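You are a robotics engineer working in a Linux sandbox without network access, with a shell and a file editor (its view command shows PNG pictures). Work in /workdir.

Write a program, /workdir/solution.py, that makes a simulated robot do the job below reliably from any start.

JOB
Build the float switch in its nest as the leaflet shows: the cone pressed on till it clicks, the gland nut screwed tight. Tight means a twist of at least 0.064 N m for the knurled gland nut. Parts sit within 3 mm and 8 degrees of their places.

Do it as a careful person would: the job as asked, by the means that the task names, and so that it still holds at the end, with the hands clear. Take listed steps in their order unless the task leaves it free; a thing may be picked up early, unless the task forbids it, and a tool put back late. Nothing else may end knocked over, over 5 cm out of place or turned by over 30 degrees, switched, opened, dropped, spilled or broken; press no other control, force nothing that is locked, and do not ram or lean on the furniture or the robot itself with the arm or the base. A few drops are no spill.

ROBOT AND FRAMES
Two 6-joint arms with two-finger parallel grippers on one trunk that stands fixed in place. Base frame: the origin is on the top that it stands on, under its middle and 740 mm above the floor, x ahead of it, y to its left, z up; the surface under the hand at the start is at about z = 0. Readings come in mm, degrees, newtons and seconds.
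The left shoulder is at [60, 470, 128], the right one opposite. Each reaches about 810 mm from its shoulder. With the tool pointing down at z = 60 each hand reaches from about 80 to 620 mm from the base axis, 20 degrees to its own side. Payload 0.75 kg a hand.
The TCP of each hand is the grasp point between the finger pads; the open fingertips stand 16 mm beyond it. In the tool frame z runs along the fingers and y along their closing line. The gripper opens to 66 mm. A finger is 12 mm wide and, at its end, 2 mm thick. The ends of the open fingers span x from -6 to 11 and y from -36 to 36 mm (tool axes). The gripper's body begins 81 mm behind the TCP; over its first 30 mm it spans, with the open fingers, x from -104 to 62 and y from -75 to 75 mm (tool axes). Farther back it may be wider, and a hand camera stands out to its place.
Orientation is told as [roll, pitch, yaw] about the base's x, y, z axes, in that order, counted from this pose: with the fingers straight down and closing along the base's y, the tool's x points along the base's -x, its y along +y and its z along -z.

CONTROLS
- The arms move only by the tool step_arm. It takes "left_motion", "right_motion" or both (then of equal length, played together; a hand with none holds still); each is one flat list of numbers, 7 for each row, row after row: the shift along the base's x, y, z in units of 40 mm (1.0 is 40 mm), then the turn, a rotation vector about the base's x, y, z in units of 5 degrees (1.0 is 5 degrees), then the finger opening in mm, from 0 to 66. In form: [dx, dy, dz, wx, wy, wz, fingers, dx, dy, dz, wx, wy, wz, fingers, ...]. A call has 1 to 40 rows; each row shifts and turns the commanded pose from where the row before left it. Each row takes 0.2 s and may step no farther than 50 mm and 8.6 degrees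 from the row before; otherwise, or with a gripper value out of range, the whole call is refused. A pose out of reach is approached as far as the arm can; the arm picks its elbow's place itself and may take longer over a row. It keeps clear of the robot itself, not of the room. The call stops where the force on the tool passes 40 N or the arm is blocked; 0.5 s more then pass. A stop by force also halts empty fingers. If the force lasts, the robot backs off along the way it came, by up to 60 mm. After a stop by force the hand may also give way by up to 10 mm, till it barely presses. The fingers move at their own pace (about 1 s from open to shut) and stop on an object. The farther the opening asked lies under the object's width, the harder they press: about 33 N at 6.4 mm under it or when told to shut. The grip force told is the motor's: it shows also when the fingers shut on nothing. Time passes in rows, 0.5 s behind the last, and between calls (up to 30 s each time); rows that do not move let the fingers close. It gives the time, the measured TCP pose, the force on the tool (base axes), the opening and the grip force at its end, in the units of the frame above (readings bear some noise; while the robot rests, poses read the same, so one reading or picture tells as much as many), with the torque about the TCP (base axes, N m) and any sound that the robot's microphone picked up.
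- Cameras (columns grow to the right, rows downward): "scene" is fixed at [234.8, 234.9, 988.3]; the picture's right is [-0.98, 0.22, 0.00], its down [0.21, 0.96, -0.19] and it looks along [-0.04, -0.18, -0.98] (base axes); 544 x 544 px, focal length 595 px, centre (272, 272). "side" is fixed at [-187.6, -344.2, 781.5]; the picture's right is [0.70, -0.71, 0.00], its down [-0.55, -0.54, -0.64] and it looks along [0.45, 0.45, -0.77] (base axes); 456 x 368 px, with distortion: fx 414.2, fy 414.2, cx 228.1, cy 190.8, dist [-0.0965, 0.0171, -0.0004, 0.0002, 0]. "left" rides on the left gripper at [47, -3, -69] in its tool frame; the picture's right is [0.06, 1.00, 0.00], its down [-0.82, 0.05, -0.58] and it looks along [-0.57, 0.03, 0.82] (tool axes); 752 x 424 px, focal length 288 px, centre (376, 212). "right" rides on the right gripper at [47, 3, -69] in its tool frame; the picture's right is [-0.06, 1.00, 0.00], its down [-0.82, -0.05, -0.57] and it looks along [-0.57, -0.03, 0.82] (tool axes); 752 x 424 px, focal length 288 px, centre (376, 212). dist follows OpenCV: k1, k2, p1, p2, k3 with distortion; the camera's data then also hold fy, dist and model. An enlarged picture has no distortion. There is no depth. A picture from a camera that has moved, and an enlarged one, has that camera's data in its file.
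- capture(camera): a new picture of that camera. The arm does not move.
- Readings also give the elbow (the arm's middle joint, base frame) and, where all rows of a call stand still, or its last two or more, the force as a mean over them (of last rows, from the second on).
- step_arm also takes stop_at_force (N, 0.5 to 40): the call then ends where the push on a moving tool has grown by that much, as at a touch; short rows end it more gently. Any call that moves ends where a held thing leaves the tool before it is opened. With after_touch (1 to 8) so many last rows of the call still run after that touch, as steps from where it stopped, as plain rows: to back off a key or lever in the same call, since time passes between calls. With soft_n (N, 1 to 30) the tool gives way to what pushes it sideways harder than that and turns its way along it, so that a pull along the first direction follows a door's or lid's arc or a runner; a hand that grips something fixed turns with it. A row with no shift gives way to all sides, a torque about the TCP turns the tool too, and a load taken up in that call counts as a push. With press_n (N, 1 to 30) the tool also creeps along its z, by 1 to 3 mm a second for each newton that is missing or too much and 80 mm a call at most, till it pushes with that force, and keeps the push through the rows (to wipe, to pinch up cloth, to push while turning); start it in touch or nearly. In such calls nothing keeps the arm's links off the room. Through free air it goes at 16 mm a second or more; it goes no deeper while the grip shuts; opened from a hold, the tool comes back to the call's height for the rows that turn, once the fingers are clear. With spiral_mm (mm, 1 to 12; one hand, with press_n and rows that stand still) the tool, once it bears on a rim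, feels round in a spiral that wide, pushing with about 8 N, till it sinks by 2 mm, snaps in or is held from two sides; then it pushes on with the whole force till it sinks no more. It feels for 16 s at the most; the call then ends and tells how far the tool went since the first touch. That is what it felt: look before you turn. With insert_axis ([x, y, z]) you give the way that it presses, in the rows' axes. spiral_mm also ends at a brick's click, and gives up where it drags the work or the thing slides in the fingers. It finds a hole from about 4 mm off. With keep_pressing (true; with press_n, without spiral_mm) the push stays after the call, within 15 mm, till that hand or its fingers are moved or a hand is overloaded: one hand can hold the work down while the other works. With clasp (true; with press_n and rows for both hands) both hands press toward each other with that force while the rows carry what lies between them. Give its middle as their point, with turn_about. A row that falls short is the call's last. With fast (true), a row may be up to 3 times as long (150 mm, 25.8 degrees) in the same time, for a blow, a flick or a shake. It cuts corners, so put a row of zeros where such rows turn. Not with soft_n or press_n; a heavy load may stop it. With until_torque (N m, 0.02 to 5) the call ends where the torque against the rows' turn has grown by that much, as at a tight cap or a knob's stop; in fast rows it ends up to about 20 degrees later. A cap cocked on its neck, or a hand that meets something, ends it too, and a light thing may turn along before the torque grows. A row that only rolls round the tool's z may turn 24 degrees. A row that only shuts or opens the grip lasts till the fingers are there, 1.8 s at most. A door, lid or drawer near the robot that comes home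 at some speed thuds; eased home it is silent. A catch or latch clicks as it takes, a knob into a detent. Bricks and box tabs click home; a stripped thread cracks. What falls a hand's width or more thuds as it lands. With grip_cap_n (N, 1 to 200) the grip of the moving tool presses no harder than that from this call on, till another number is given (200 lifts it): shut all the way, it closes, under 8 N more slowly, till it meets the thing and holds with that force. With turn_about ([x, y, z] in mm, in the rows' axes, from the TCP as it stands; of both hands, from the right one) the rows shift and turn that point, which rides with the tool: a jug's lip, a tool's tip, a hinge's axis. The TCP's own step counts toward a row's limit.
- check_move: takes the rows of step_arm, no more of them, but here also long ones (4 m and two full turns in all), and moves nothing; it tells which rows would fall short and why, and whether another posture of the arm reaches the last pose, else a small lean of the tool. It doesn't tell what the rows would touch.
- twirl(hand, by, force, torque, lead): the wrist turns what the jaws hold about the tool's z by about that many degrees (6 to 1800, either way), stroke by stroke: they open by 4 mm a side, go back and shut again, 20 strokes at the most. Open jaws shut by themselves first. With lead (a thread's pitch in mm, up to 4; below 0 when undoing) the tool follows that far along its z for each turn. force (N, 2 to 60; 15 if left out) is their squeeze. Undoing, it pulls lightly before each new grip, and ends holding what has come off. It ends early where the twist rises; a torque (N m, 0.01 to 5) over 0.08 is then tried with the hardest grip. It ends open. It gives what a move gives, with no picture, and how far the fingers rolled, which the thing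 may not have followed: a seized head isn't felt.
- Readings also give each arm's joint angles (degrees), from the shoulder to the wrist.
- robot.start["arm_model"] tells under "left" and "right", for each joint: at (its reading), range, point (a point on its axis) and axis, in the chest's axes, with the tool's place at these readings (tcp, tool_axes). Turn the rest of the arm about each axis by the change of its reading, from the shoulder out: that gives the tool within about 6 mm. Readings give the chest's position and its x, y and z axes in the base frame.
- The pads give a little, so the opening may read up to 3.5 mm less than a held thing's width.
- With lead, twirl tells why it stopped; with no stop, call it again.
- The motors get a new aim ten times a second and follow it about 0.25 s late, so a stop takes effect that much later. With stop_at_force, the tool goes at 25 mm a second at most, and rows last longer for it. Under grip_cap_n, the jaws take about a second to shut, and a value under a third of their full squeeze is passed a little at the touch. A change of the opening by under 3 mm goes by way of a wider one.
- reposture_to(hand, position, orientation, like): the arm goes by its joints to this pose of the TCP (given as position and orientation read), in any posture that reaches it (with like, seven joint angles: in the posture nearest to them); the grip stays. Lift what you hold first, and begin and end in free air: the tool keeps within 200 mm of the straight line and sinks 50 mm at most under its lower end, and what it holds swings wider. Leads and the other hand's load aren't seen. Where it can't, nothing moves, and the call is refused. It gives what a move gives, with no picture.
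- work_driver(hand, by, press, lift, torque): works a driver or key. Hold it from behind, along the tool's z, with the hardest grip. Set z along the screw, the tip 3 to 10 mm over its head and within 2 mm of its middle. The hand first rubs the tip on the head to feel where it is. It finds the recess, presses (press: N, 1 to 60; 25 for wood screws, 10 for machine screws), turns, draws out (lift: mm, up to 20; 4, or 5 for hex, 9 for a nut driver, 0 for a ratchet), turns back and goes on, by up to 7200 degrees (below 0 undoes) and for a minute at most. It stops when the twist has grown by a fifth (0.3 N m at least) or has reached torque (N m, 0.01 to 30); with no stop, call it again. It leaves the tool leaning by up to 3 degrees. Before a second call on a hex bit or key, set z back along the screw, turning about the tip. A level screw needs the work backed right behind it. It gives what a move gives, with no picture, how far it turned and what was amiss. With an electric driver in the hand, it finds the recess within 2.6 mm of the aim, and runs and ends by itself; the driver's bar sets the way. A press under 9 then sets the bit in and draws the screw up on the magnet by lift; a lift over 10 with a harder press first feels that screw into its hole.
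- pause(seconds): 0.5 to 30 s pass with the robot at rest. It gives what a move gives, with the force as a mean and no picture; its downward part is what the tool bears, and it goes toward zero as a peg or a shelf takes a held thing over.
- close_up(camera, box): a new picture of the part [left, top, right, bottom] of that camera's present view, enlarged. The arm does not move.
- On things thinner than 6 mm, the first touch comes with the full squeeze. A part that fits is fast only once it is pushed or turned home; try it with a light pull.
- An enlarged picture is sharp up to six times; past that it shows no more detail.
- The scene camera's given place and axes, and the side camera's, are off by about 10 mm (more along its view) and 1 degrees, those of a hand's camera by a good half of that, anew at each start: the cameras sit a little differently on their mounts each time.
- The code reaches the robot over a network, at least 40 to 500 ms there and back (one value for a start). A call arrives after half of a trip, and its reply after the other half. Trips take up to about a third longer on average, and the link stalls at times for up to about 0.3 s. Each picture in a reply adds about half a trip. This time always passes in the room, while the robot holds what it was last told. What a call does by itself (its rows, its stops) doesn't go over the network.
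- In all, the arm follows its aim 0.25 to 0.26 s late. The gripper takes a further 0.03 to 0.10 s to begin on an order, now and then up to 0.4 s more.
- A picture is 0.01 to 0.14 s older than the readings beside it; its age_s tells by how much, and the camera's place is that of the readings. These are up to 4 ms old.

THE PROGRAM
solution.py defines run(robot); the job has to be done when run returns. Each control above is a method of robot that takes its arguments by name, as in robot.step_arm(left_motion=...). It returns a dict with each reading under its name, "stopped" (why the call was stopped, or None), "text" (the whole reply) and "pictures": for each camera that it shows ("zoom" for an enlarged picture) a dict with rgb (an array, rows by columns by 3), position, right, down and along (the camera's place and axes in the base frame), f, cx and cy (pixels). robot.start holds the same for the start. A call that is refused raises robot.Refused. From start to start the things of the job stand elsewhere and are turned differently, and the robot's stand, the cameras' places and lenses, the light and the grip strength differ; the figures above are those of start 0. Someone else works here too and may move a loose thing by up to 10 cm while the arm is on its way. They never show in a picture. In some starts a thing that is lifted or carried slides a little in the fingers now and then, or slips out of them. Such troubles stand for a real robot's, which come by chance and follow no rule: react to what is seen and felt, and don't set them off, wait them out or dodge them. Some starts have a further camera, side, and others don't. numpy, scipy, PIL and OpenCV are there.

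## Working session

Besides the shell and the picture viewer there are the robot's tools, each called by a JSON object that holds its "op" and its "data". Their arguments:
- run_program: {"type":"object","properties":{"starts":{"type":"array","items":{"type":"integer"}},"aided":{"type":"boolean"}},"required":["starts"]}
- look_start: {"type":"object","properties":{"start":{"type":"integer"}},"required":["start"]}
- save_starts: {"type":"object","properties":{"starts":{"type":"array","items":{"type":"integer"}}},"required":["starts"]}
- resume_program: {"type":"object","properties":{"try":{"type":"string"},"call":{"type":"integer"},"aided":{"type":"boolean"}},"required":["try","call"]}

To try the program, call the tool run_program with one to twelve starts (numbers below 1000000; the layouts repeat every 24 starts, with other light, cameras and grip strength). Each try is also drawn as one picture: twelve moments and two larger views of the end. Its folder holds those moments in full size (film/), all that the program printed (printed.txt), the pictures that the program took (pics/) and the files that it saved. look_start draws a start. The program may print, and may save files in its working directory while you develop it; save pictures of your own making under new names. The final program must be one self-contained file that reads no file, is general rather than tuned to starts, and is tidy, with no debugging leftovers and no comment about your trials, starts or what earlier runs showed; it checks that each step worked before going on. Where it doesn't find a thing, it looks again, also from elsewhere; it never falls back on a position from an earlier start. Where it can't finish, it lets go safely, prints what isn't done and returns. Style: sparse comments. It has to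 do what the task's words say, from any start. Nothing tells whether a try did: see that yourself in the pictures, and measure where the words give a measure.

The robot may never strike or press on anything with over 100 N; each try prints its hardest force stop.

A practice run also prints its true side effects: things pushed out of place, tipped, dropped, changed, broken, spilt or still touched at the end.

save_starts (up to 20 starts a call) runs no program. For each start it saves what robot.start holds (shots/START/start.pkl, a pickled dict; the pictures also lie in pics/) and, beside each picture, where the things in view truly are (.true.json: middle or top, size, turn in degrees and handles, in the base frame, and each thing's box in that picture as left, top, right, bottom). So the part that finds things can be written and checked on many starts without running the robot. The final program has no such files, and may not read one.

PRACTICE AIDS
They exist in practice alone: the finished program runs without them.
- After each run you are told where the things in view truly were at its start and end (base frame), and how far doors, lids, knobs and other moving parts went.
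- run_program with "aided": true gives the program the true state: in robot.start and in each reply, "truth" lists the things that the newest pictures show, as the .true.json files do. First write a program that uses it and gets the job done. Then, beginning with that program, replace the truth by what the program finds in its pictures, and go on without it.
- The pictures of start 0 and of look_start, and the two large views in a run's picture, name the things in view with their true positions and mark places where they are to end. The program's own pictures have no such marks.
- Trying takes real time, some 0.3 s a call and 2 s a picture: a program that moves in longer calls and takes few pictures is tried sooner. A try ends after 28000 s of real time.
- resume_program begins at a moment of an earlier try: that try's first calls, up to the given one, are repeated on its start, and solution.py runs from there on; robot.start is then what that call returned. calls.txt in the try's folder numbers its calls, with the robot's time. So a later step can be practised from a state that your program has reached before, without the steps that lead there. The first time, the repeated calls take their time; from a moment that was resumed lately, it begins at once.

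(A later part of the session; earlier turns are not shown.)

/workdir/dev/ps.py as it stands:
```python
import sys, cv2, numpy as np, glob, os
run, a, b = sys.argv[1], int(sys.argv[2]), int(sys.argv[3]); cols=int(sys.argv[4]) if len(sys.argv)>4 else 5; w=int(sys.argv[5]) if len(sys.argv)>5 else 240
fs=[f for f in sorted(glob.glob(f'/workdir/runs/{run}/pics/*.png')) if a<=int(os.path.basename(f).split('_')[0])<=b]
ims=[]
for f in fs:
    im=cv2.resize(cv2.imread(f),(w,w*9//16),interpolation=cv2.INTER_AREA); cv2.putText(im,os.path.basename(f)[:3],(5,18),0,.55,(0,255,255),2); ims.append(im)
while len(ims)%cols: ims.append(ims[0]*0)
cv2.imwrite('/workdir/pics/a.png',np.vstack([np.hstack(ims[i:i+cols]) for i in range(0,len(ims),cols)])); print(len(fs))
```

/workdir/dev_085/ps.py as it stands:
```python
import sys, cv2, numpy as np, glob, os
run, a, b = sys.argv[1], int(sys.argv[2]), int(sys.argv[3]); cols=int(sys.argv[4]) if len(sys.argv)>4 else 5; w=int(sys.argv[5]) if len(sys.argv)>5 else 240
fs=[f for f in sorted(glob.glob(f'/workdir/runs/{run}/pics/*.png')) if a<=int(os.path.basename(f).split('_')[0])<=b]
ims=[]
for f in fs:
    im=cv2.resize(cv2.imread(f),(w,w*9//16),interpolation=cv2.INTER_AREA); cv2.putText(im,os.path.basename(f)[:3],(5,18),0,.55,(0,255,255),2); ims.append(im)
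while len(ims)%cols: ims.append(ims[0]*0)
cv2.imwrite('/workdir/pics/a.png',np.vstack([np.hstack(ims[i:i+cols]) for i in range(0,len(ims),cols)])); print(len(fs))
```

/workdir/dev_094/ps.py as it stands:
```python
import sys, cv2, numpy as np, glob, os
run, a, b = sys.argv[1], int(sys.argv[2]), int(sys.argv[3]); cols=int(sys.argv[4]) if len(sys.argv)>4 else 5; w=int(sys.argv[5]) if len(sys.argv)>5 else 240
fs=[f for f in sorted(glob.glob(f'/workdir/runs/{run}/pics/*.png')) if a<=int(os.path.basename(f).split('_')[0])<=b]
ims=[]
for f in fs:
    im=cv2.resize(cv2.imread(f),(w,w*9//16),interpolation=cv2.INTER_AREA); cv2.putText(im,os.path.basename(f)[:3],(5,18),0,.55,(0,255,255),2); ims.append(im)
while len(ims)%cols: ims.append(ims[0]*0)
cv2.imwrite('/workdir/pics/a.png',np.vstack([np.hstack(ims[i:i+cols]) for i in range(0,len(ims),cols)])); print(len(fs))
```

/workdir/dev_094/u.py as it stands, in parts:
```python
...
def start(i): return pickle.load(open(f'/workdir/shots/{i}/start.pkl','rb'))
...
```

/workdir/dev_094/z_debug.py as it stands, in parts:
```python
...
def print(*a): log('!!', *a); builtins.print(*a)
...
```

View /workdir/pics/a.png

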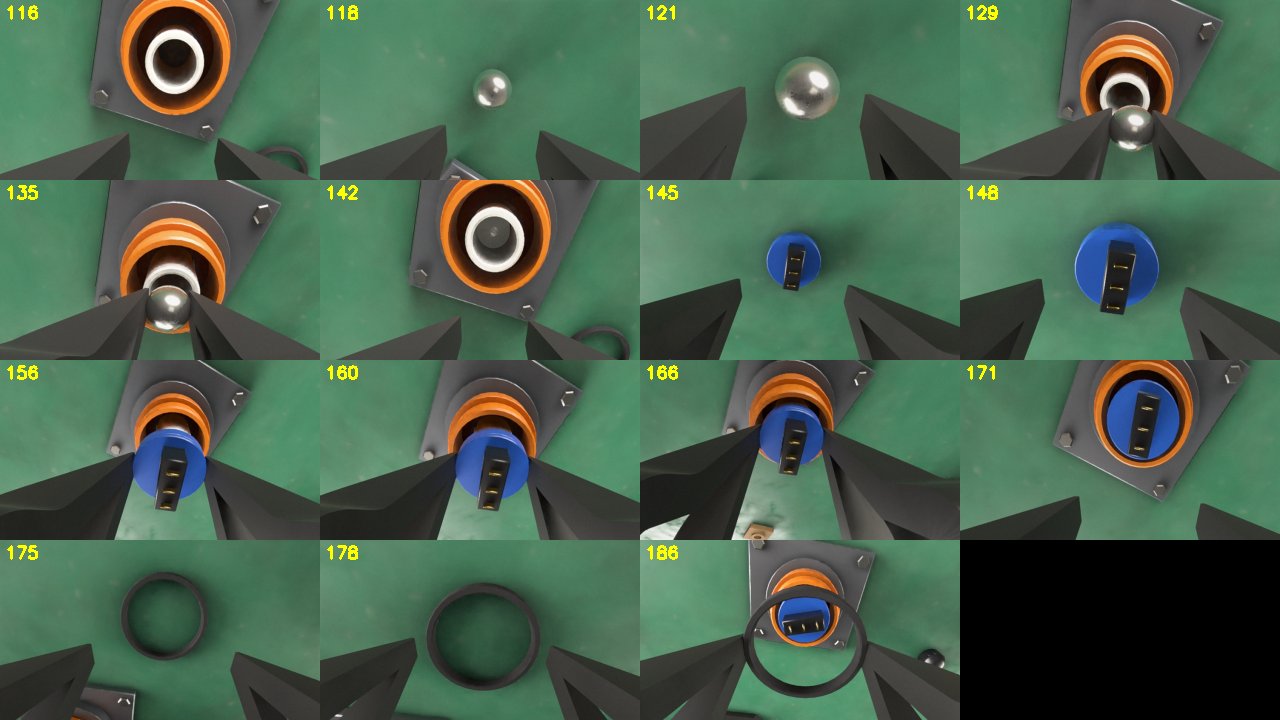

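View /workdir/runs/094_start502/film.png

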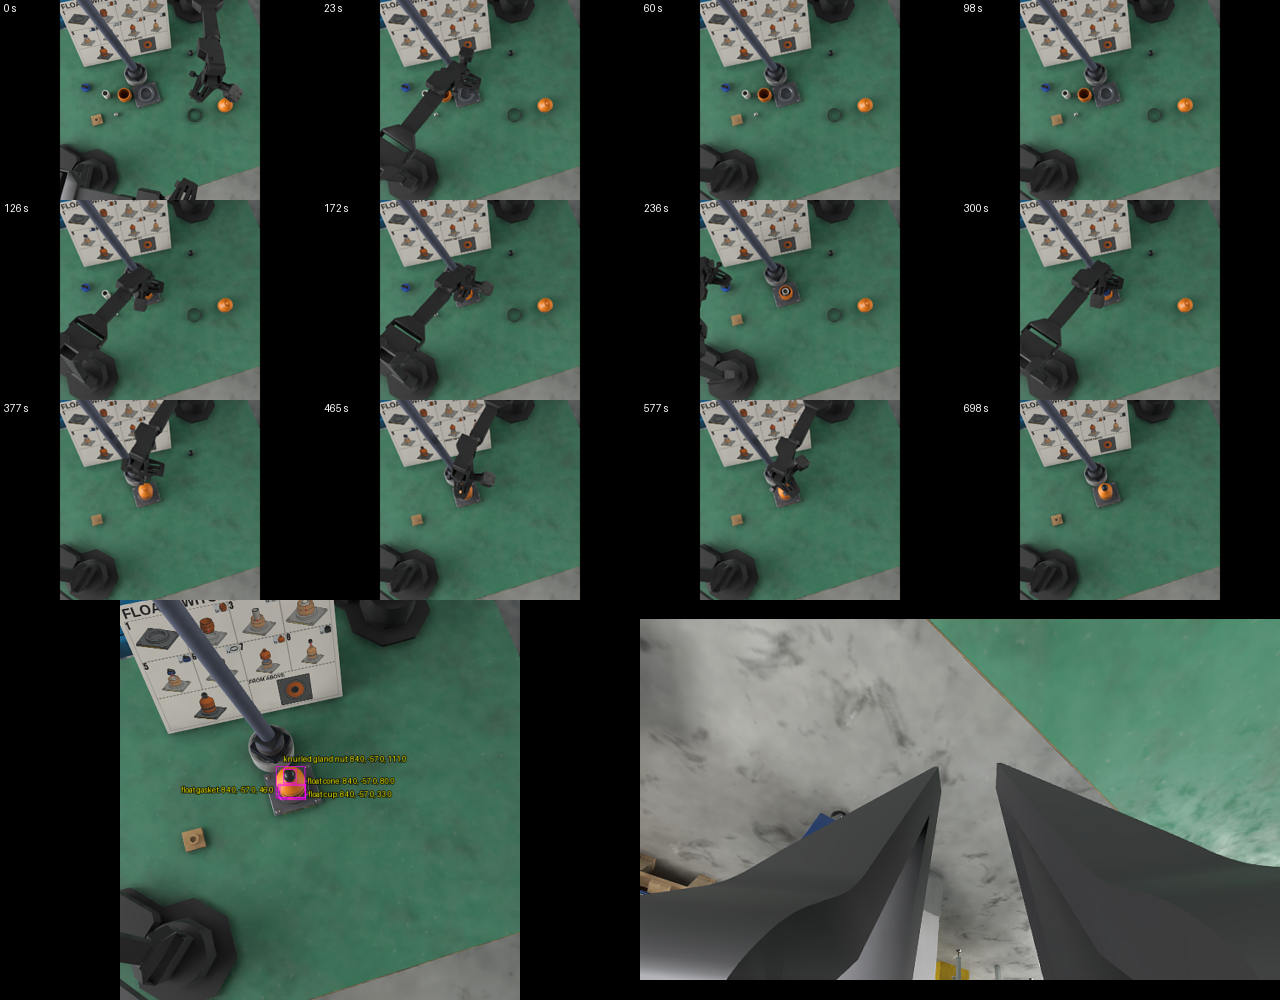

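```bash
cd /workdir; ls runs/094_start502/pics | grep png | tr '\n' ' '; echo; sed -n 1,75p runs/094_start502/calls.txt | tr '\n' ';' | cut -c1-3000; echo; python3 dev/ps.py 094_start502 20 100 5 256; grep -n "met something" -B22 -A6 solution.py
```

```text
000_left.png 000_right.png 000_scene.png 000_side.png 001_zoom.png 005_scene.png 006_zoom.png 007_zoom.png 008_zoom.png 009_zoom.png 010_zoom.png 011_zoom.png 012_zoom.png 013_zoom.png 015_zoom.png 016_zoom.png 017_zoom.png 018_zoom.png 019_zoom.png 022_right.png 023_right.png 026_right.png 027_right.png 030_right.png 031_zoom.png 035_right.png 036_zoom.png 041_left.png 042_zoom.png 045_left.png 046_zoom.png 050_left.png 051_zoom.png 057_zoom.png 060_zoom.png 069_zoom.png 071_zoom.png 076_right.png 080_zoom.png 084_zoom.png 087_zoom.png 097_zoom.png 103_zoom.png 113_zoom.png 121_zoom.png 125_zoom.png 128_zoom.png 137_zoom.png 141_zoom.png 149_zoom.png 152_zoom.png 155_zoom.png 165_zoom.png 173_zoom.png 178_right.png 182_zoom.png 184_zoom.png 188_zoom.png 196_zoom.png 205_zoom.png 222_right.png 226_zoom.png 230_zoom.png 233_zoom.png 243_zoom.png 249_zoom.png 253_zoom.png 255_zoom.png 258_zoom.png 261_zoom.png 269_zoom.png 273_zoom.png 286_right.png 290_zoom.png 294_zoom.png 296_zoom.png 303_zoom.png 311_zoom.png 315_zoom.png 320_zoom.png 323_zoom.png 327_zoom.png 329_zoom.png 469_zoom.png 
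1 0.2 s close_up;2 7.9 s step_arm;3 10.1 s step_arm;4 10.1 s capture;5 11.4 s close_up;6 12.5 s close_up;7 12.8 s close_up;8 13.2 s close_up;9 13.9 s close_up;10 14.2 s close_up;11 14.9 s close_up;12 15.2 s close_up;13 16.4 s close_up;14 16.8 s close_up;15 17.1 s close_up;16 17.3 s close_up;17 17.5 s close_up;18 22.8 s step_arm;19 22.9 s capture;20 23.8 s capture;21 29.7 s step_arm;22 29.8 s capture;23 30.8 s capture;24 39.7 s step_arm;25 39.7 s capture;26 40.5 s close_up;27 49.7 s step_arm;28 51.5 s step_arm;29 51.5 s capture;30 52.5 s close_up;31 60.1 s step_arm;32 67.5 s step_arm;33 67.5 s capture;34 68.4 s close_up;35 75.7 s step_arm;36 75.8 s capture;37 76.8 s close_up;38 85.9 s step_arm;39 87.3 s step_arm;40 87.3 s capture;41 88.2 s close_up;42 98.4 s step_arm;43 99.5 s step_arm;44 105.9 s step_arm;45 105.9 s close_up;46 107.3 s step_arm;47 108.2 s step_arm;48 108.3 s close_up;49 109.4 s step_arm;50 110.8 s step_arm;51 111.7 s step_arm;52 113.2 s step_arm;53 114.8 s step_arm;54 119.2 s step_arm;55 119.3 s close_up;56 120.8 s step_arm;57 120.8 s close_up;58 122.8 s step_arm;59 124.0 s step_arm;60 125.5 s step_arm;61 125.6 s capture;62 127.0 s step_arm;63 129.0 s step_arm;64 131.9 s step_arm;65 131.9 s close_up;66 141.3 s step_arm;67 143.7 s step_arm;68 143.7 s close_up;69 145.3 s step_arm;70 146.2 s step_arm;71 146.3 s close_up;72 147.4 s step_arm;73 148.4 s step_arm;74 149.7 s step_arm;75 150.7 s step_arm;

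23
871-            count = math.ceil(span + 2.5)
872-            speeds = np.minimum(np.minimum(np.arange(count), np.arange(count)[::-1]) + 0.7, 3)
873-            stances += list(a + np.outer(np.cumsum(speeds) / speeds.sum(), b - a))
874-        first, final = self.linkage.pose(corners[0]).to(self.pose), self.linkage.pose(corners[-1]).to(goal)
875-        shares = (np.arange(len(stances)) + 1) / len(stances)
876-        return [self.linkage.pose(s).moved((1 - t) * first + t * final) for s, t in zip(stances, shares)]
877-
878-    def settle(self, goal, tolerance, at=(0, 0, 0), slop=1.5):
879-        """Closes in on goal with the point at (in the tool's frame). It may end too low by slop."""
880-        gain, before = 1.0, np.zeros(3)
881-        for attempt in range(9):
882-            miss, twist = goal(at) - self.pose(at), norm(self.pose.to(goal)[3:])
883-            level = -1.0 < miss[2] < slop
884-            if miss @ before < -0.5 * (before @ before):
885-                gain = max(0.7 * gain, 0.4)
886-            if norm(miss) * gain > 6 or twist > (1.0 + 0.2 * attempt) * DEG:
887-                free = self.straight(goal)
888-            elif norm(miss[:2]) > tolerance or not level:
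889-                free = self.nudge(gain * miss, joints=(0, 2) if level else (0, 1, 2))
890-            else:
891-                return
892-            if not free:
893:                raise Failed(f"the {self.side} hand has met something")
894-            before = miss
895-        if norm(goal(at) - self.pose(at)) > 5:
896-            raise Failed(f"the {self.side} hand doesn't get to its place")
897-
898-    def lower(self, spot, at):
899-        """Eases the point at (in the tool's frame) down to a spot, as far as it goes."""
```

View /workdir/pics/a.png

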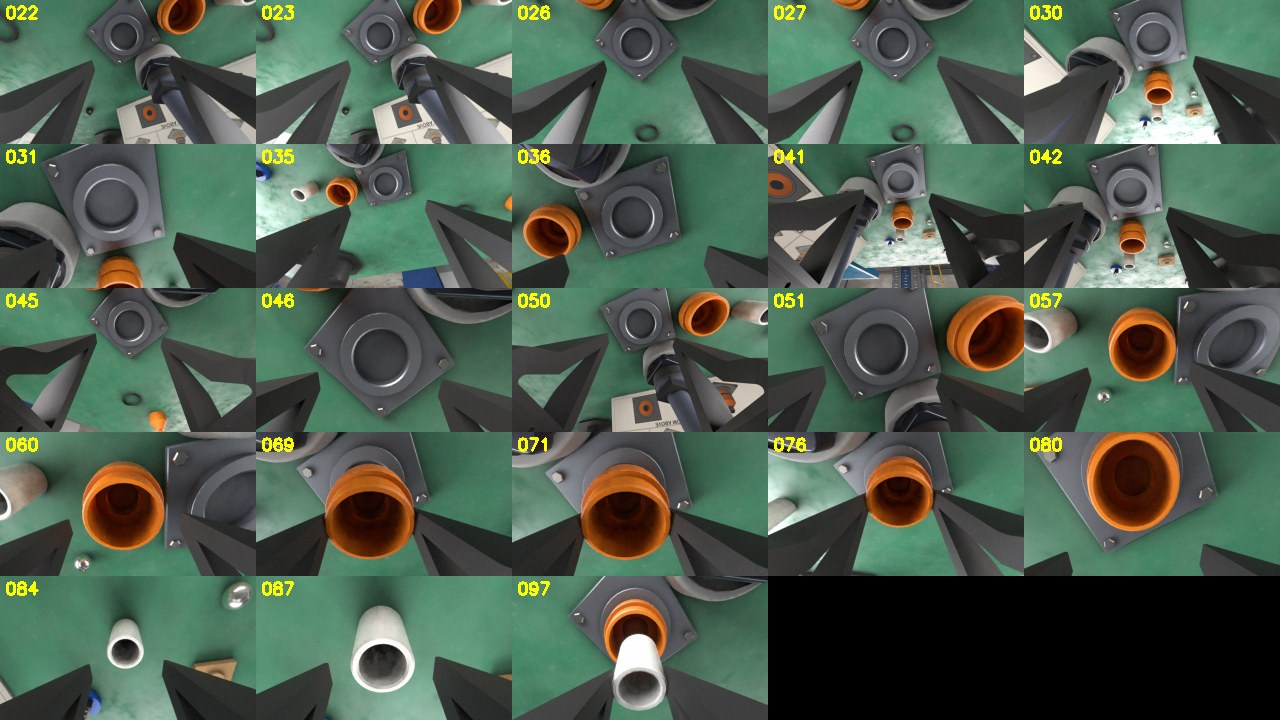

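```bash
cd /workdir; python3 dev/ps.py 094_start502 196 330 5 256; sed -n 195,265p runs/094_start502/calls.txt | tr '\n' ';' | cut -c1-3000
```

```text
25
195 326.3 s step_arm;196 329.3 s step_arm;197 329.4 s close_up;198 335.8 s step_arm;199 340.6 s step_arm;200 340.6 s close_up;201 342.0 s step_arm;202 343.2 s step_arm;203 343.2 s close_up;204 344.4 s step_arm;205 345.3 s step_arm;206 346.5 s step_arm;207 347.4 s step_arm;208 348.4 s step_arm;209 349.6 s step_arm;210 351.1 s step_arm;211 357.0 s step_arm;212 357.0 s close_up;213 358.3 s step_arm;214 359.2 s step_arm;215 360.7 s step_arm;216 361.9 s step_arm;217 364.9 s step_arm;218 364.9 s close_up;219 374.2 s step_arm;220 376.5 s step_arm;221 376.6 s close_up;222 383.1 s step_arm;223 383.1 s close_up;224 390.8 s step_arm;225 396.0 s step_arm;226 396.1 s close_up;227 397.5 s step_arm;228 397.6 s close_up;229 398.8 s step_arm;230 399.7 s step_arm;231 400.9 s step_arm;232 401.9 s step_arm;233 403.4 s step_arm;234 405.0 s step_arm;235 409.6 s step_arm;236 409.7 s close_up;237 410.9 s step_arm;238 412.7 s step_arm;239 413.6 s step_arm;240 413.7 s close_up;241 415.0 s step_arm;242 415.9 s step_arm;243 416.9 s step_arm;244 417.9 s step_arm;245 418.8 s step_arm;246 419.8 s step_arm;247 421.1 s step_arm;248 422.3 s step_arm;249 423.7 s step_arm;250 425.6 s step_arm;251 427.4 s step_arm;252 427.4 s capture;253 428.8 s step_arm;254 430.6 s step_arm;255 432.1 s step_arm;256 432.2 s close_up;257 437.8 s step_arm;258 441.4 s step_arm;259 441.4 s close_up;260 443.2 s step_arm;261 443.2 s close_up;262 444.4 s step_arm;263 445.8 s step_arm;264 446.8 s step_arm;265 447.9 s step_arm;
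```

View /workdir/pics/a.png

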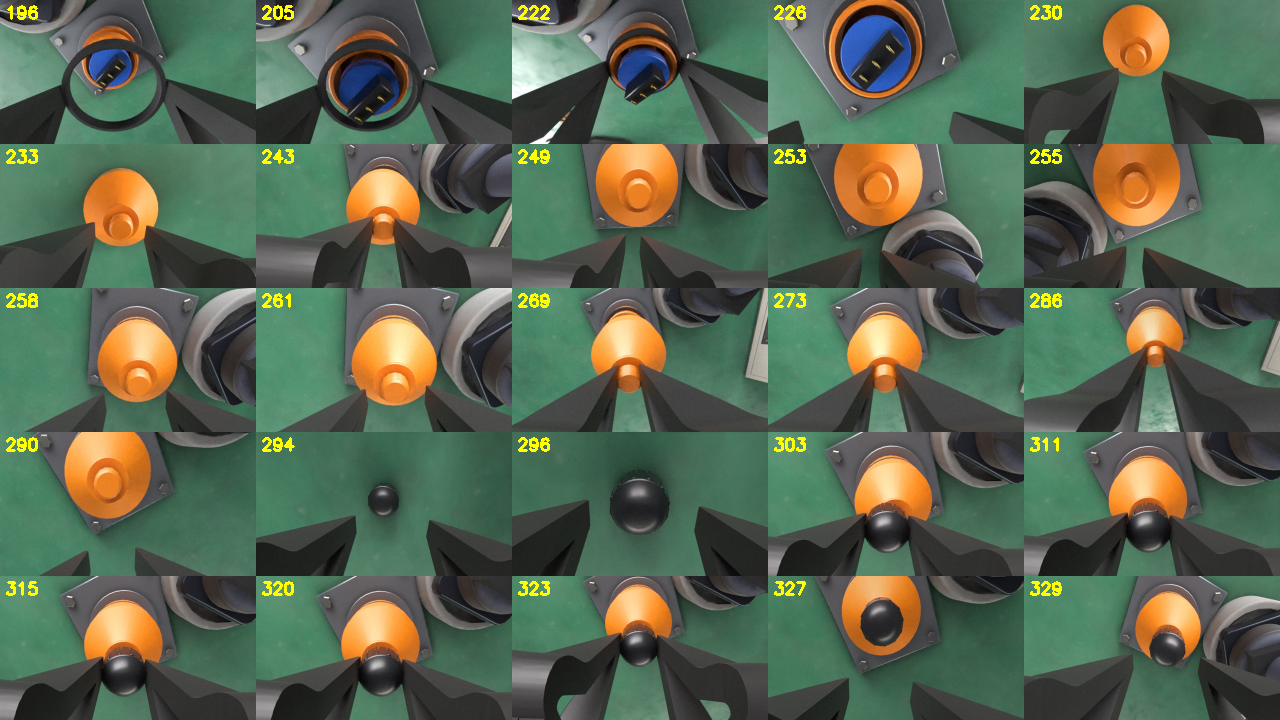

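```bash
cd /workdir; sed -n 770,935p solution.py; cat dev/z_debug.py; ls dev | tr '\n' ' '
```

```text
    def read_pose(self, told):
        self.told, self.q = told, self.linkage.joints(told)

    def read(self, reply):
        R = Rotation.from_euler("xyz", reply[self.side + "_orientation"], degrees=True).as_matrix() @ DOWN
        self.read_pose(Pose(reply[self.side + "_position"], R))
        self.gap, self.force = reply[self.side + "_finger_gap"], np.array(reply[self.side + "_force"])
        self.twist, self.squeeze = reply[self.side + "_moment"][2], reply[self.side + "_gripper_force"]
        return reply

    @property
    def pose(self):
        return self.linkage.chain(self.q + self.offsets)[0]

    @property
    def stance(self):
        return self.linkage.stance(self.pose)

    @property
    def lag(self):
        return wrap(self.linkage.joints(self.command) - self.q)

    def play(self, q):
        radius = self.linkage.upper * math.cos(q[1]) + self.linkage.fore * math.cos(q[1] - q[2])
        return np.array([0.11, radius / 440, np.interp(radius, (440, 560), (0.33, 0.1)), 0.1, 0.15, 0.1]) * DEG

    def rows_to(self, orders):
        """The rows that lead the joints' commands through orders, each with the command that it leaves."""
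        rows, last = [], self.command
        for order in orders:
            aim = self.linkage.chain(order)[0]
            step = last.to(aim)
            rolls = norm(step[:3]) < 0.3 and norm(np.cross(step[3:], aim.R[:, 2])) < 0.1 * DEG
            count = math.ceil(max(norm(step[:3]) / 48, norm(step[3:]) / (22 if rolls else 8.4) / DEG, 1e-6))
            rows += [[*step[:3] / 40 / count, *step[3:] / (5 * DEG) / count, self.opening]] * count
            last = aim
        return rows

    def send(self, rows, **options):
        for k in range(0, len(rows), 40):
            sag = self.lag - self.slack - self.strain
            motion = [float(v) for row in rows[k:k + 40] for v in row]
            reply = self.read(self.robot.step_arm(**{self.side + "_motion": motion}, **options))
            self.heard |= "snap" in reply["text"] or "click" in reply["text"]
            line = [self.command]
            for row in rows[k:k + 40]:
                step = np.array(row[:6]) * np.repeat([40, 5 * DEG], 3)
                count = 8 if reply["stopped"] else 1
                line += [line[-1].moved(step * (n + 1) / count) for n in range(count)]
            if not reply["stopped"]:
                self.command = line[-1]
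                continue
            # A stop leaves the command where the tool is, or on the rows' line as far along as the tool got.
            nearest = min(line, key=lambda pose: norm(pose.to(self.told) * np.repeat([1, 100], 3)))
            self.command = nearest if "row's line" in reply["text"] else self.told
            self.slack, self.strain = self.lag - sag, np.zeros(6)
            return False
        return True

    def still(self, count):
        return [[0] * 6 + [self.opening]] * count

    def steer(self, goals, **options):
        """Moves the joints through goals, given as their readings."""
        orders, q, sag = [], self.q, self.lag - self.slack
        for goal in goals:
            goal = q + wrap(goal - q)
            self.slack = np.where(np.abs(goal - q) > 0.02 * DEG, np.sign(goal - q) * self.play(goal), self.slack)
            orders.append(goal + sag + self.slack)
            q = goal
        return self.send(self.rows_to(orders) + self.still(1), **options)

    def glide(self, poses, **options):
        return self.steer([self.linkage.joints(pose) - self.offsets for pose in poses], **options)

    def straight(self, goal, pace=10.0, **options):
        """Moves in a line, by pace mm a row at most."""
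        start = self.pose
        step = start.to(goal)
        count = math.ceil(max(norm(step[:3]) / pace, norm(step[3:]) / (6 * DEG), 1e-6))
        return self.glide([start.moved(step * (k + 1) / count) for k in range(count)], **options)

    def jacobian(self):
        tool, axes, places = self.linkage.chain(self.q + self.offsets)
        return np.hstack([np.cross(axes, tool.p - places), axes]).T

    def nudge(self, shift, pace=10.0, joints=(0, 1, 2)):
        """Shifts the tool a little while the wrist, which moves in jerks, keeps still."""
        change, rows = np.zeros(6), slice(len(joints))
        change[list(joints)] = np.linalg.solve(self.jacobian()[rows][:, joints], shift[rows])
        count = math.ceil(norm(shift) / pace + 1e-6)
        return self.steer([self.q + change * (k + 1) / count for k in range(count)])

    def path(self, corners, goal):
        """Poses a row apart along corner stances, slow at each corner, from the present pose to goal."""
        stances = []
        for a, b in zip(corners, corners[1:]):
            d = np.abs(b - a)
            twist = math.hypot(b[0] + b[3] - a[0] - a[3], 2 * d[4])
            span = max(math.hypot(d[0] * max(a[1], b[1]), *d[1:3]) / 34, twist / (7.5 * DEG))
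            count = math.ceil(span + 2.5)
            speeds = np.minimum(np.minimum(np.arange(count), np.arange(count)[::-1]) + 0.7, 3)
            stances += list(a + np.outer(np.cumsum(speeds) / speeds.sum(), b - a))
        first, final = self.linkage.pose(corners[0]).to(self.pose), self.linkage.pose(corners[-1]).to(goal)
        shares = (np.arange(len(stances)) + 1) / len(stances)
        return [self.linkage.pose(s).moved((1 - t) * first + t * final) for s, t in zip(stances, shares)]

    def settle(self, goal, tolerance, at=(0, 0, 0), slop=1.5):
        """Closes in on goal with the point at (in the tool's frame). It may end too low by slop."""
        gain, before = 1.0, np.zeros(3)
        for attempt in range(9):
            miss, twist = goal(at) - self.pose(at), norm(self.pose.to(goal)[3:])
            level = -1.0 < miss[2] < slop
            if miss @ before < -0.5 * (before @ before):
                gain = max(0.7 * gain, 0.4)
            if norm(miss) * gain > 6 or twist > (1.0 + 0.2 * attempt) * DEG:
                free = self.straight(goal)
            elif norm(miss[:2]) > tolerance or not level:
                free = self.nudge(gain * miss, joints=(0, 2) if level else (0, 1, 2))
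            else:
                return
            if not free:
                raise Failed(f"the {self.side} hand has met something")
            before = miss
        if norm(goal(at) - self.pose(at)) > 5:
            raise Failed(f"the {self.side} hand doesn't get to its place")

    def lower(self, spot, at):
        """Eases the point at (in the tool's frame) down to a spot, as far as it goes."""
        for _ in range(4):
            self.nudge(spot - self.pose(at), 1.5)
            miss = spot - self.pose(at)
            if norm(miss[:2]) < 1.0 and miss[2] > -0.8:
                return

    def bear(self, force):
        """Sets the downward push (N) of a tool that rests on something, and takes the twist off its wrist."""
        J, play = self.jacobian(), self.play(self.q)
        strain, slack = J[2] * -force / 1000 / self.STIFFNESS, np.clip(self.slack, -play, play)
        slack[1:3] = (np.sign(strain) * play)[1:3]
        sunk = self.level - self.pose.p[2] if self.strain.any() else 0
        change = strain + slack - self.strain - self.slack - np.linalg.solve(J, np.eye(6)[2] * sunk)
        change[5] = -self.lag[5]
        self.strain, self.slack, self.level = strain, slack, self.pose.p[2]
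        return self.shift(change, math.ceil(norm(J[:3] @ change) / 5 + 1e-6))

    def roll(self, angle, pace=21 * DEG, **options):
        return self.shift(np.eye(6)[5] * angle, math.ceil(abs(angle) / pace), **options)

    def shift(self, change, count, **options):
        """Changes the joints' commands in count rows."""
        orders = [self.q + self.lag + change * (k + 1) / count for k in range(count)]
        return self.send(self.rows_to(orders) + self.still(1), **options)

    def set_fingers(self, opening):
        self.opening = opening
        self.send(self.still(2))
        if opening and abs(self.gap - opening) > 1:  # they may still be on their way
            self.send(self.still(2))


# ---------------------------------------------------------------- self-calibration

class Calibration:
    """Fits the cameras' places, the joints' zero offsets and the things' places to all sightings so far."""
import pickle, time, os, traceback, builtins
np.set_printoptions(precision=2, suppress=True, linewidth=200)
_out = open('log.txt', 'w', buffering=1)
def _p(*a): builtins.print(*a, file=_out)
_fit, _locate, _n, _calls, _clock = fit, locate, [0], [0], [0]
def _name(solids): return next((k for k, v in SHAPES.items() if v is solids), 'fingers')
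_last = {}
def _flush():
    if _last:
        view = _last['view']; im = np.clip(view.image[:, :, ::-1], 0, 255).astype(np.uint8).copy(); y = 14
        keep = view.camera
        for k, (solids, r, hiders, sc, cam) in _last['fits'].items():
            view.camera = cam
            for u in visible_edges(view, solids, r.pose, hiders, 6.0)[1]:
                x0, y0 = int(round(u[0])), int(round(u[1])); im[y0:y0 + 1, x0:x0 + 1] = (0, 255, 255) if r.support > .3 else (255, 0, 255)
            t = f"{k} sup {r.support:.2f} n {r.count} loc {sc:.2f}"
            cv2.putText(im, t, (4, y), 0, .55, (255, 255, 255), 1); y += 17
            _p(f"   [{_last['n']}] {t} at {r.pose.p} tilt {r.pose.R[:2, 2] / DEG} yaw {r.pose.yaw / DEG:.0f}")
        view.camera = keep
        cv2.putText(im, str(_last['n']), (im.shape[1] - 50, 20), 0, .7, (0, 255, 255), 2)
        cv2.imwrite(f"v{_last['n']:03d}.jpg", im, [1, 88]); _last.clear()
def _enter(view):
    if _last.get('view') is not view:
        _flush(); _n[0] += 1; _last.update(view=view, fits={}, n=_n[0], sc={})
def locate(view, solids, guess, reach, hiders=()):
    _enter(view); p, s = _locate(view, solids, guess, reach, hiders); k = _name(solids); _last['sc'][k] = s
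    _last['fits'].setdefault(k, (solids, Fit(p), hiders, s, view.camera)); return p, s
def fit(view, solids, guess, spread, hiders=(), tries=40):
    _enter(view); r = _fit(view, solids, guess, spread, hiders, tries); k = _name(solids)
    if k not in _last['fits'] or r.support >= _last['fits'][k][1].support: _last['fits'][k] = (solids, r, hiders, _last['sc'].get(k, 0), view.camera)
    return r
def log(*a): _flush(); _p(*a)
def print(*a): log('!!', *a); builtins.print(*a)
class _Robot:
    Refused = None
    def __init__(s, robot): s.r = robot; s.start = robot.start; s.Refused = robot.Refused
    def __getstate__(s): return {}
    def __getattr__(s, k):
        if k.startswith('__') or k == 'r': raise AttributeError(k)
        def call(**o):
            r = getattr(s.r, k)(**o); _calls[0] += 1; _clock[0] = r.get('clock', _clock[0]); s.last = r
            extra = [l for l in r['text'].split('\n') if l and not l.startswith(('left_', 'right_', 'chest', 'clock', 'left joints allow', 'right joints allow'))]
            if k == 'step_arm' and (r['stopped'] or extra): log('   >>', _calls[0], extra)
            if k == 'step_arm' and r.get('truth'):
                _p('       T', *[f"{t['name'].split()[-1]} z{t['centre'][2]:.1f} y{t.get('yaw', 0):.1f} t{t.get('tilt', 0):.1f}" for t in r['truth'] if t['name'].split()[-1] in ('cup', 'cone', 'nut', 'carrier')])
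            return r
        return call
def _fmt(v):
    if isinstance(v, Arm): return v.side
    if isinstance(v, Pose): return f'{v.p}'
    if isinstance(v, (tuple, list)): return '(' + ', '.join(map(_fmt, v)) + ')'
    if isinstance(v, (float, np.floating)): return f'{v:.2f}'
    return str(v) if isinstance(v, (str, int, bool, np.bool_, type(None), np.ndarray)) else '.'
def _trace(cls, name, after=None, before=None):
    if not hasattr(cls, name): return
    f = getattr(cls, name)
    def g(self, *a, **k):
        if before: before(self, *a)
        c0 = _calls[0]
        try: r = f(self, *a, **k)
        except Failed as e: log(f'{name}{_fmt(a)} FAILED {e} #{_calls[0]} t{_clock[0]:.0f}'); raise
        log(f'{name}{_fmt(a)} -> {_fmt(r)}', after(self, r, *a) if after else '', f'#{_calls[0]}(+{_calls[0] - c0}) t{_clock[0]:.0f}'); return r
    g.__name__ = name; setattr(cls, name, g)
_U = np.array([1, 1, 1, DEG, DEG, DEG])
import sys, types
_mod = sys.modules['sol'] = types.ModuleType('sol')
for _k, _v in list(globals().items()):
    if isinstance(_v, type) and _v.__module__ == __name__: _v.__module__ = 'sol'; setattr(_mod, _k, _v)
def _save(job, *a):
    log('==', _fmt(a), f'#{_calls[0]} t{_clock[0]:.0f}')
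    try: pickle.dump((job, _calls[0], _n[0]), open(f'state_{_calls[0]}.pkl', 'wb'))
    except Exception as e: log('no state', e)
def _hold(j, r, arm, *a): return f'gap {arm.gap} F {arm.force} foot {(arm.pose @ arm.hold).p} tilt {(arm.pose @ arm.hold).R[:2, 2] / DEG}' if arm.hold else ''
for _m in ('stand_up', 'grasp', 'choose', 'practise', 'set_down', 'inspect', 'back_off', 'landmark'): _trace(Job, _m)
_trace(Job, 'turn_nut', lambda j, r, *a: f'turned {j.turned / DEG:.0f}')
_trace(Job, 'pick', lambda j, r, *a: f'gap {j.arm.gap} offsets {j.arm.offsets / DEG}')
for _m in ('line_up', 'insert'): _trace(Job, _m, _hold)
_trace(Job, 'add', before=_save); _trace(Job, 'fit_in', before=_save); _trace(Job, 'tighten', before=_save)
_trace(Arm, 'set_fingers', lambda arm, r, *a: f'gap {arm.gap} sq {arm.squeeze} F {arm.force} z {arm.pose.p[2]:.1f}')
_trace(Bench, 'sight_fingers', lambda b, r, arm: f'mount {b.calibration.values[b.calibration.slots[arm.side]] / _U} gain {b.gains[arm.side]}')
_trace(Bench, 'survey', lambda b, r, *a: {k: b.place(k).p.round().tolist() for k in {**b.loose, **b.built}})
_trace(Bench, 'travel', lambda b, r, arm, goal, *a: f'miss {arm.pose.to(goal) / _U} stance {arm.stance / [DEG, 1, 1, DEG, DEG]}')
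_trace(Arm, 'settle', lambda arm, r, goal, tol, at=(0, 0, 0), *a: f'miss {goal(at) - arm.pose(at)} {arm.pose.to(goal)[3:] / DEG}')
_trace(Arm, 'bear', lambda arm, r, *a: f'z {arm.pose.p[2]:.1f} F {arm.force} Mz {arm.twist} q6 {arm.q[5] / DEG:.0f} lag {arm.lag / DEG}')
_trace(Arm, 'roll', lambda arm, r, *a: f'z {arm.pose.p[2]:.1f} F {arm.force} Mz {arm.twist} q6 {arm.q[5] / DEG:.1f}')
_steps, _steer = [], Arm.steer
def steer(self, goals, **o):
    before = self.q, self.slack.copy(), self.lag
    r = _steer(self, goals, **o); _steps.append((self.side, len(goals), *before, goals[-1], self.q, self.slack.copy(), self.lag, self.twist)); return r
Arm.steer = steer
_send = Arm.send
def send(self, rows, **o):
    r = _send(self, rows, **o)
    if len(rows) == 1 and self.strain.any(): _p(f'     twist {self.twist} lag6 {self.lag[5] / DEG:.2f}')
    return r
Arm.send = send
_run = run
RESUME = None
def run(robot):
    try:
        if RESUME:
            job, _calls[0], _n[0] = pickle.load(open(RESUME, 'rb')); r = _Robot(robot); job.bench.robot = r; job.__dict__.setdefault('clicked', False); job.bench.__dict__.setdefault('doubted', []); job.__dict__.setdefault('suspect', job.carried); job.bench.__dict__.setdefault('handled', {'nut'} if job.carried == 'nut' else set())
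            for arm in job.bench.arms.values(): arm.robot = r
            if job.arm.held: name = job.arm.held; job.fit_in(job.arm); job.done.append(name); job.steps.pop(0)
            job.run()
        else: _run(_Robot(robot))
    except Exception: log(traceback.format_exc()); builtins.print(traceback.format_exc()[-600:])
    finally: _flush(); pickle.dump(_steps, open('steps.pkl', 'wb'))
a_geom.py b_models.py build.py c_fit.py d_room.py e1.py e2.py e3.py e4.py e5.py e6.py e_arm.py ed.py f_calibrate.py fits23.pkl g_bench.py h_job.py kin.py lg.sh lib.py n1.py n10.py n11.py n12.py n13.py n14.py n15.py n16.py n17.py n18.py n19.py n2.py n20.py n3.py n4.py n5.py n6.py n7.py n8.py n9.py n_base.py n_lib.py nl.py nt.sh obs23.pkl play.pkl play.py ps.py rel.py slides.py sups.py t1.py t10.py t11.py t12.py t13.py t14.py t15.py t16.py t17.py t18.py t19.py t2.py t20.py t21.py t22.py t23.py t24.py t25.py t26.py t27.py t28.py t29.py t3.py t30.py t31.py t32.py t33.py t34.py t35.py t36.py t4.py t5.py t6.py t7.py t8.py t9.py t_fing.py t_fing2.py u.py vs.py x_base.py z_debug.py 
```

```bash
cd /workdir
cat > solution.py <<'E'
def run(robot):
    print(robot.start["text"])
    for t in robot.start.get("truth", []):
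        print(t)
    robot.capture(camera="left")
    robot.capture(camera="scene")
    robot.capture(camera="side")
E
grep -n "def line_up" -A48 plain_094.py
```

```text
1726:    def line_up(self, arm, target):
1727-        """Holds the part just over the mouth of its seat, upright and centred."""
1728-        name, part = arm.held, PARTS[arm.held]
1729-        above = UP * (part.mouth - part.seat + 3.5)
1730-        if self.hover(name) > above[2] + 15:
1731-            arm.settle(target.shifted(UP * self.hover(name)) @ arm.hold.inv(), 1.5, arm.hold.p, 4)
1732-        for tolerance in (1.0, 0.5, 0.5):
1733-            arm.settle(target.shifted(above) @ arm.hold.inv(), tolerance, arm.hold.p, 2)
1734-            before = target.p - arm.hold.p
1735-            target = self.take_aim(arm, target)
1736-            if norm(target.p - arm.hold.p - before) < 1.5:
1737-                break
1738-        arm.settle(target.shifted(above) @ arm.hold.inv(), 0.8 if name == "ball" else 0.45, arm.hold.p, 2.5)
1739-        return target
1740-
1741-    def insert(self, arm, target):
1742-        """Lowers the part into its seat. Ball, gasket and carrier go the last of the way by their weight."""
1743-        name, part = arm.held, PARTS[arm.held]
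1744-        tips = arm.hold.inv()((2.5, 0, 16))[2]
1745-        depth = {"ball": 0, "gasket": 4, "carrier": min(max(part.mouth + tips - RIM - 2, 3.5), 5.5), "nut": 1}
1746-        depth = depth.get(name, part.mouth - part.seat)
1747-        mouth = target.shifted(UP * (part.mouth - part.seat))
1748-
1749-        def short():
1750-            return (arm.pose @ arm.hold).p[2] - mouth.p[2] + depth
1751-
1752-        arm.lower(mouth.p - UP * {"ball": 0, "gasket": 3}.get(name, 1.5), arm.hold.p)
1753-        if name == "carrier":
1754-            arm.lower(mouth.p - UP * depth, arm.hold.p)
1755-            if short() > 2:
1756-                arm.bear(3)
1757-        elif name == "gasket":
1758-            if short() < 2.8:
1759-                arm.lower(mouth.p - UP * 11.5, arm.hold.p)
1760-        elif name != "ball":
1761-            arm.straight(mouth.shifted(-UP * (depth + 1)) @ arm.hold.inv(), 2.5)
1762-            for force in {"cone": (12, 22), "nut": (4,)}.get(name, (3, 8)):
1763-                if arm.heard and force > 12 if name == "cone" else short() < 1.0:
1764-                    break
1765-                arm.bear(force)
1766-        if arm.strain.any():
1767-            arm.bear(0)
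1768-        self.clicked |= name == "cone" and arm.heard
1769-        self.feel_hold(arm)
1770-        level = tilt_of((arm.pose @ arm.hold).R) < (10 if name == "gasket" else 5) * DEG
1771-        return self.clicked if name == "cone" else short() < 2.8 and level
1772-
1773-    def fit_in(self, arm):
1774-        name, part = arm.held, PARTS[arm.held]
```

{"op": "resume_program", "data": {"try": "094_start502", "call": 213, "aided": true}}

```text
start 502: the program ran to its end; ended at 359 s after 3 calls; force stops 0; side effects: fs cone is still touched; picture: runs/095_start502/film.png
truly, at the start (base frame, mm): float cup middle [6.0, -110.0, 25.0], turned -127.0 degrees; ball guide middle [-67.0, -146.0, 25.0], turned -96.0 degrees; steel ball middle [14.0, -201.0, 10.0], turned 5.0 degrees; microswitch carrier middle [-174.0, -160.0, 13.0], turned 14.0 degrees; float gasket middle [318.0, -38.0, 4.0], turned 56.0 degrees; float cone middle [419.0, 65.0, 30.0], turned 79.0 degrees; knurled gland nut middle [172.0, 222.0, 11.0], turned -7.0 degrees
truly, at the end (base frame, mm): float cup middle [85.0, -56.0, 33.0], turned -145.0 degrees; microswitch carrier middle [85.0, -57.0, 66.0], turned 63.0 degrees; float gasket middle [85.0, -57.0, 46.0], turned 72.0 degrees; float cone middle [84.0, -57.0, 137.0], turned 6.0 degrees; knurled gland nut middle [172.0, 222.0, 11.0], turned -7.0 degrees; ball rest middle [-49.0, -262.0, 6.0], turned 45.0 degrees; leaflet middle [-143.0, 133.0, 133.0], turned 42.0 degrees
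clock: 358.3
left_position: [84.9, -57.6, 176.0]
left_orientation: [-1.0, -0.6, 44.0]
left_force: [1.1, -8.2, -0.6]
left_moment: [0.12, -0.03, 0.06]
left_finger_gap: 13.6
left_gripper_force: 32.8
left_joint angles: [87.7, 37.7, 0.0, 43.3, -1.1, 98.7, 131.5]
left_elbow: [68.9, 239.0, 328.9]
right_position: [304.0, -476.6, 285.4]
right_orientation: [-0.6, -0.1, -3.8]
right_force: [1.3, -0.6, 1.1]
right_moment: [0.05, -0.01, 0.02]
right_finger_gap: 64.8
right_gripper_force: 0.1
right_joint angles: [-1.0, -20.8, 0.0, 100.2, -0.7, 100.6, 2.6]
right_elbow: [9.0, -468.9, 429.9]
left joints allow a turn about the tool's z of: [300.0, -40.0]
chest position: [0.1, 0.1, 128.0]
chest axes: [[1.0, 0.0, 0.0], [0.0, 1.0, 0.0], [0.0, 0.0, 1.0]]
{'name': 'float cup', 'centre': [85.0, -56.0, 33.0], 'size': [59.0, 59.0, 50.0], 'yaw': -145.0, 'tilt': 0, 'foot_top_z': [8.0, 58.0]}
{'name': 'ball guide', 'centre': [85.0, -56.0, 36.0], 'size': [28.0, 28.0, 50.0], 'yaw': 51.0, 'tilt': 0, 'foot_top_z': [11.0, 61.0]}
{'name': 'steel ball', 'centre': [85.0, -57.0, 21.0], 'size': [20.0, 20.0, 20.0], 'yaw': -128.0, 'tilt': 4, 'foot_top_z': [10.0, 32.0]}
{'name': 'microswitch carrier', 'centre': [85.0, -57.0, 66.0], 'size': [38.0, 38.0, 25.0], 'yaw': 63.0, 'tilt': 0, 'foot_top_z': [53.0, 78.0]}
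{'name': 'float gasket', 'centre': [85.0, -57.0, 46.0], 'size': [60.0, 60.0, 8.0], 'yaw': 72.0, 'tilt': 0, 'foot_top_z': [42.0, 50.0]}
{'name': 'float cone', 'centre': [84.0, -57.0, 137.0], 'size': [60.0, 60.0, 60.0], 'yaw': 6.0, 'tilt': 1, 'foot_top_z': [107.0, 168.0]}
{'name': 'knurled gland nut', 'centre': [172.0, 222.0, 11.0], 'size': [25.0, 25.0, 22.0], 'yaw': -7.0, 'tilt': 0, 'foot_top_z': [0.0, 22.0]}
{'name': 'ball rest', 'centre': [-49.0, -262.0, 6.0], 'size': [44.0, 44.0, 12.0], 'yaw': 45.0, 'tilt': 0, 'foot_top_z': [0.0, 12.0]}
{'name': 'leaflet', 'centre': [-143.0, 133.0, 133.0], 'size': [420.0, 193.0, 265.0], 'yaw': 42.0, 'tilt': 0, 'foot_top_z': [0.0, 265.0]}
```

{"op": "resume_program", "data": {"try": "094_start502", "call": 214, "aided": true}}

```text
start 502: the program ran to its end; ended at 360 s after 3 calls; force stops 0; side effects: fs cone is still touched; picture: runs/096_start502/film.png
truly, at the start (base frame, mm): float cup middle [6.0, -110.0, 25.0], turned -127.0 degrees; ball guide middle [-67.0, -146.0, 25.0], turned -96.0 degrees; steel ball middle [14.0, -201.0, 10.0], turned 5.0 degrees; microswitch carrier middle [-174.0, -160.0, 13.0], turned 14.0 degrees; float gasket middle [318.0, -38.0, 4.0], turned 56.0 degrees; float cone middle [419.0, 65.0, 30.0], turned 79.0 degrees; knurled gland nut middle [172.0, 222.0, 11.0], turned -7.0 degrees
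truly, at the end (base frame, mm): float cup middle [85.0, -56.0, 33.0], turned -145.0 degrees; microswitch carrier middle [85.0, -57.0, 66.0], turned 63.0 degrees; float gasket middle [85.0, -57.0, 46.0], turned 72.0 degrees; float cone middle [84.0, -57.0, 130.0], turned 6.0 degrees; knurled gland nut middle [172.0, 222.0, 11.0], turned -7.0 degrees; ball rest middle [-49.0, -262.0, 6.0], turned 45.0 degrees; leaflet middle [-143.0, 133.0, 133.0], turned 42.0 degrees
clock: 359.2
left_position: [85.4, -57.3, 169.5]
left_orientation: [-0.8, -0.9, 44.0]
left_force: [1.0, -6.7, 4.8]
left_moment: [0.27, 0.13, 0.02]
left_finger_gap: 13.6
left_gripper_force: 32.8
left_joint angles: [87.7, 37.7, 0.0, 44.6, -1.2, 97.7, 131.5]
left_elbow: [68.9, 240.0, 328.9]
right_position: [304.0, -476.6, 285.5]
right_orientation: [-0.6, -0.1, -3.8]
right_force: [1.3, -0.6, 1.1]
right_moment: [0.05, -0.01, 0.02]
right_finger_gap: 64.8
right_gripper_force: 0.1
right_joint angles: [-1.0, -20.8, 0.0, 100.2, -0.7, 100.6, 2.6]
right_elbow: [9.0, -468.9, 429.9]
left joints allow a turn about the tool's z of: [300.0, -40.0]
chest position: [0.1, 0.1, 128.0]
chest axes: [[1.0, 0.0, 0.0], [0.0, 1.0, 0.0], [0.0, 0.0, 1.0]]
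{'name': 'float cup', 'centre': [85.0, -56.0, 33.0], 'size': [59.0, 59.0, 50.0], 'yaw': -145.0, 'tilt': 0, 'foot_top_z': [8.0, 58.0]}
{'name': 'microswitch carrier', 'centre': [85.0, -57.0, 66.0], 'size': [38.0, 38.0, 25.0], 'yaw': 63.0, 'tilt': 0, 'foot_top_z': [53.0, 78.0]}
{'name': 'float gasket', 'centre': [85.0, -57.0, 46.0], 'size': [60.0, 60.0, 8.0], 'yaw': 72.0, 'tilt': 0, 'foot_top_z': [42.0, 50.0]}
{'name': 'float cone', 'centre': [84.0, -57.0, 130.0], 'size': [60.0, 60.0, 60.0], 'yaw': 6.0, 'tilt': 1, 'foot_top_z': [100.0, 161.0]}
{'name': 'knurled gland nut', 'centre': [172.0, 222.0, 11.0], 'size': [25.0, 25.0, 22.0], 'yaw': -7.0, 'tilt': 0, 'foot_top_z': [0.0, 22.0]}
{'name': 'ball rest', 'centre': [-49.0, -262.0, 6.0], 'size': [44.0, 44.0, 12.0], 'yaw': 45.0, 'tilt': 0, 'foot_top_z': [0.0, 12.0]}
{'name': 'leaflet', 'centre': [-143.0, 133.0, 133.0], 'size': [420.0, 193.0, 265.0], 'yaw': 42.0, 'tilt': 0, 'foot_top_z': [0.0, 265.0]}
```

{"op": "resume_program", "data": {"try": "094_start502", "call": 215, "aided": true}}

```text
start 502: the program ran to its end; ended at 361 s after 3 calls; force stops 0; side effects: fs cone is still touched; picture: runs/097_start502/film.png
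truly, at the start (base frame, mm): float cup middle [6.0, -110.0, 25.0], turned -127.0 degrees; ball guide middle [-67.0, -146.0, 25.0], turned -96.0 degrees; steel ball middle [14.0, -201.0, 10.0], turned 5.0 degrees; microswitch carrier middle [-174.0, -160.0, 13.0], turned 14.0 degrees; float gasket middle [318.0, -38.0, 4.0], turned 56.0 degrees; float cone middle [419.0, 65.0, 30.0], turned 79.0 degrees; knurled gland nut middle [172.0, 222.0, 11.0], turned -7.0 degrees
truly, at the end (base frame, mm): float cup middle [85.0, -56.0, 33.0], turned -145.0 degrees; float gasket middle [85.0, -57.0, 46.0], turned 72.0 degrees; float cone middle [83.0, -57.0, 94.0], turned 6.0 degrees; knurled gland nut middle [172.0, 222.0, 11.0], turned -7.0 degrees; ball rest middle [-49.0, -262.0, 6.0], turned 45.0 degrees; leaflet middle [-143.0, 133.0, 133.0], turned 42.0 degrees
clock: 360.8
left_position: [85.6, -55.8, 133.3]
left_orientation: [-0.9, 0.5, 44.0]
left_force: [1.2, -19.6, 2.8]
left_moment: [0.27, -0.02, 0.04]
left_finger_gap: 13.6
left_gripper_force: 32.8
left_joint angles: [87.3, 35.5, 0.0, 55.3, -0.2, 88.1, 131.3]
left_elbow: [70.9, 247.0, 337.9]
right_position: [303.9, -476.6, 285.6]
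right_orientation: [-0.6, -0.1, -3.8]
right_force: [1.3, -0.6, 1.2]
right_moment: [0.04, 0.0, 0.01]
right_finger_gap: 64.8
right_gripper_force: 0.1
right_joint angles: [-1.0, -20.9, 0.0, 100.2, -0.7, 100.6, 2.6]
right_elbow: [9.0, -468.9, 429.9]
left joints allow a turn about the tool's z of: [300.0, -40.0]
chest position: [0.1, 0.1, 128.0]
chest axes: [[1.0, 0.0, 0.0], [0.0, 1.0, 0.0], [0.0, 0.0, 1.0]]
{'name': 'float cup', 'centre': [85.0, -56.0, 33.0], 'size': [59.0, 59.0, 50.0], 'yaw': -145.0, 'tilt': 0, 'foot_top_z': [8.0, 58.0]}
{'name': 'microswitch carrier', 'centre': [85.0, -57.0, 66.0], 'size': [38.0, 38.0, 25.0], 'yaw': 63.0, 'tilt': 0, 'foot_top_z': [53.0, 78.0]}
{'name': 'float gasket', 'centre': [85.0, -57.0, 46.0], 'size': [60.0, 60.0, 8.0], 'yaw': 72.0, 'tilt': 0, 'foot_top_z': [42.0, 50.0]}
{'name': 'float cone', 'centre': [83.0, -57.0, 94.0], 'size': [60.0, 60.0, 60.0], 'yaw': 6.0, 'tilt': 1, 'foot_top_z': [64.0, 125.0]}
{'name': 'knurled gland nut', 'centre': [172.0, 222.0, 11.0], 'size': [25.0, 25.0, 22.0], 'yaw': -7.0, 'tilt': 0, 'foot_top_z': [0.0, 22.0]}
{'name': 'ball rest', 'centre': [-49.0, -262.0, 6.0], 'size': [44.0, 44.0, 12.0], 'yaw': 45.0, 'tilt': 0, 'foot_top_z': [0.0, 12.0]}
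{'name': 'leaflet', 'centre': [-143.0, 133.0, 133.0], 'size': [420.0, 193.0, 265.0], 'yaw': 42.0, 'tilt': 0, 'foot_top_z': [0.0, 265.0]}
```

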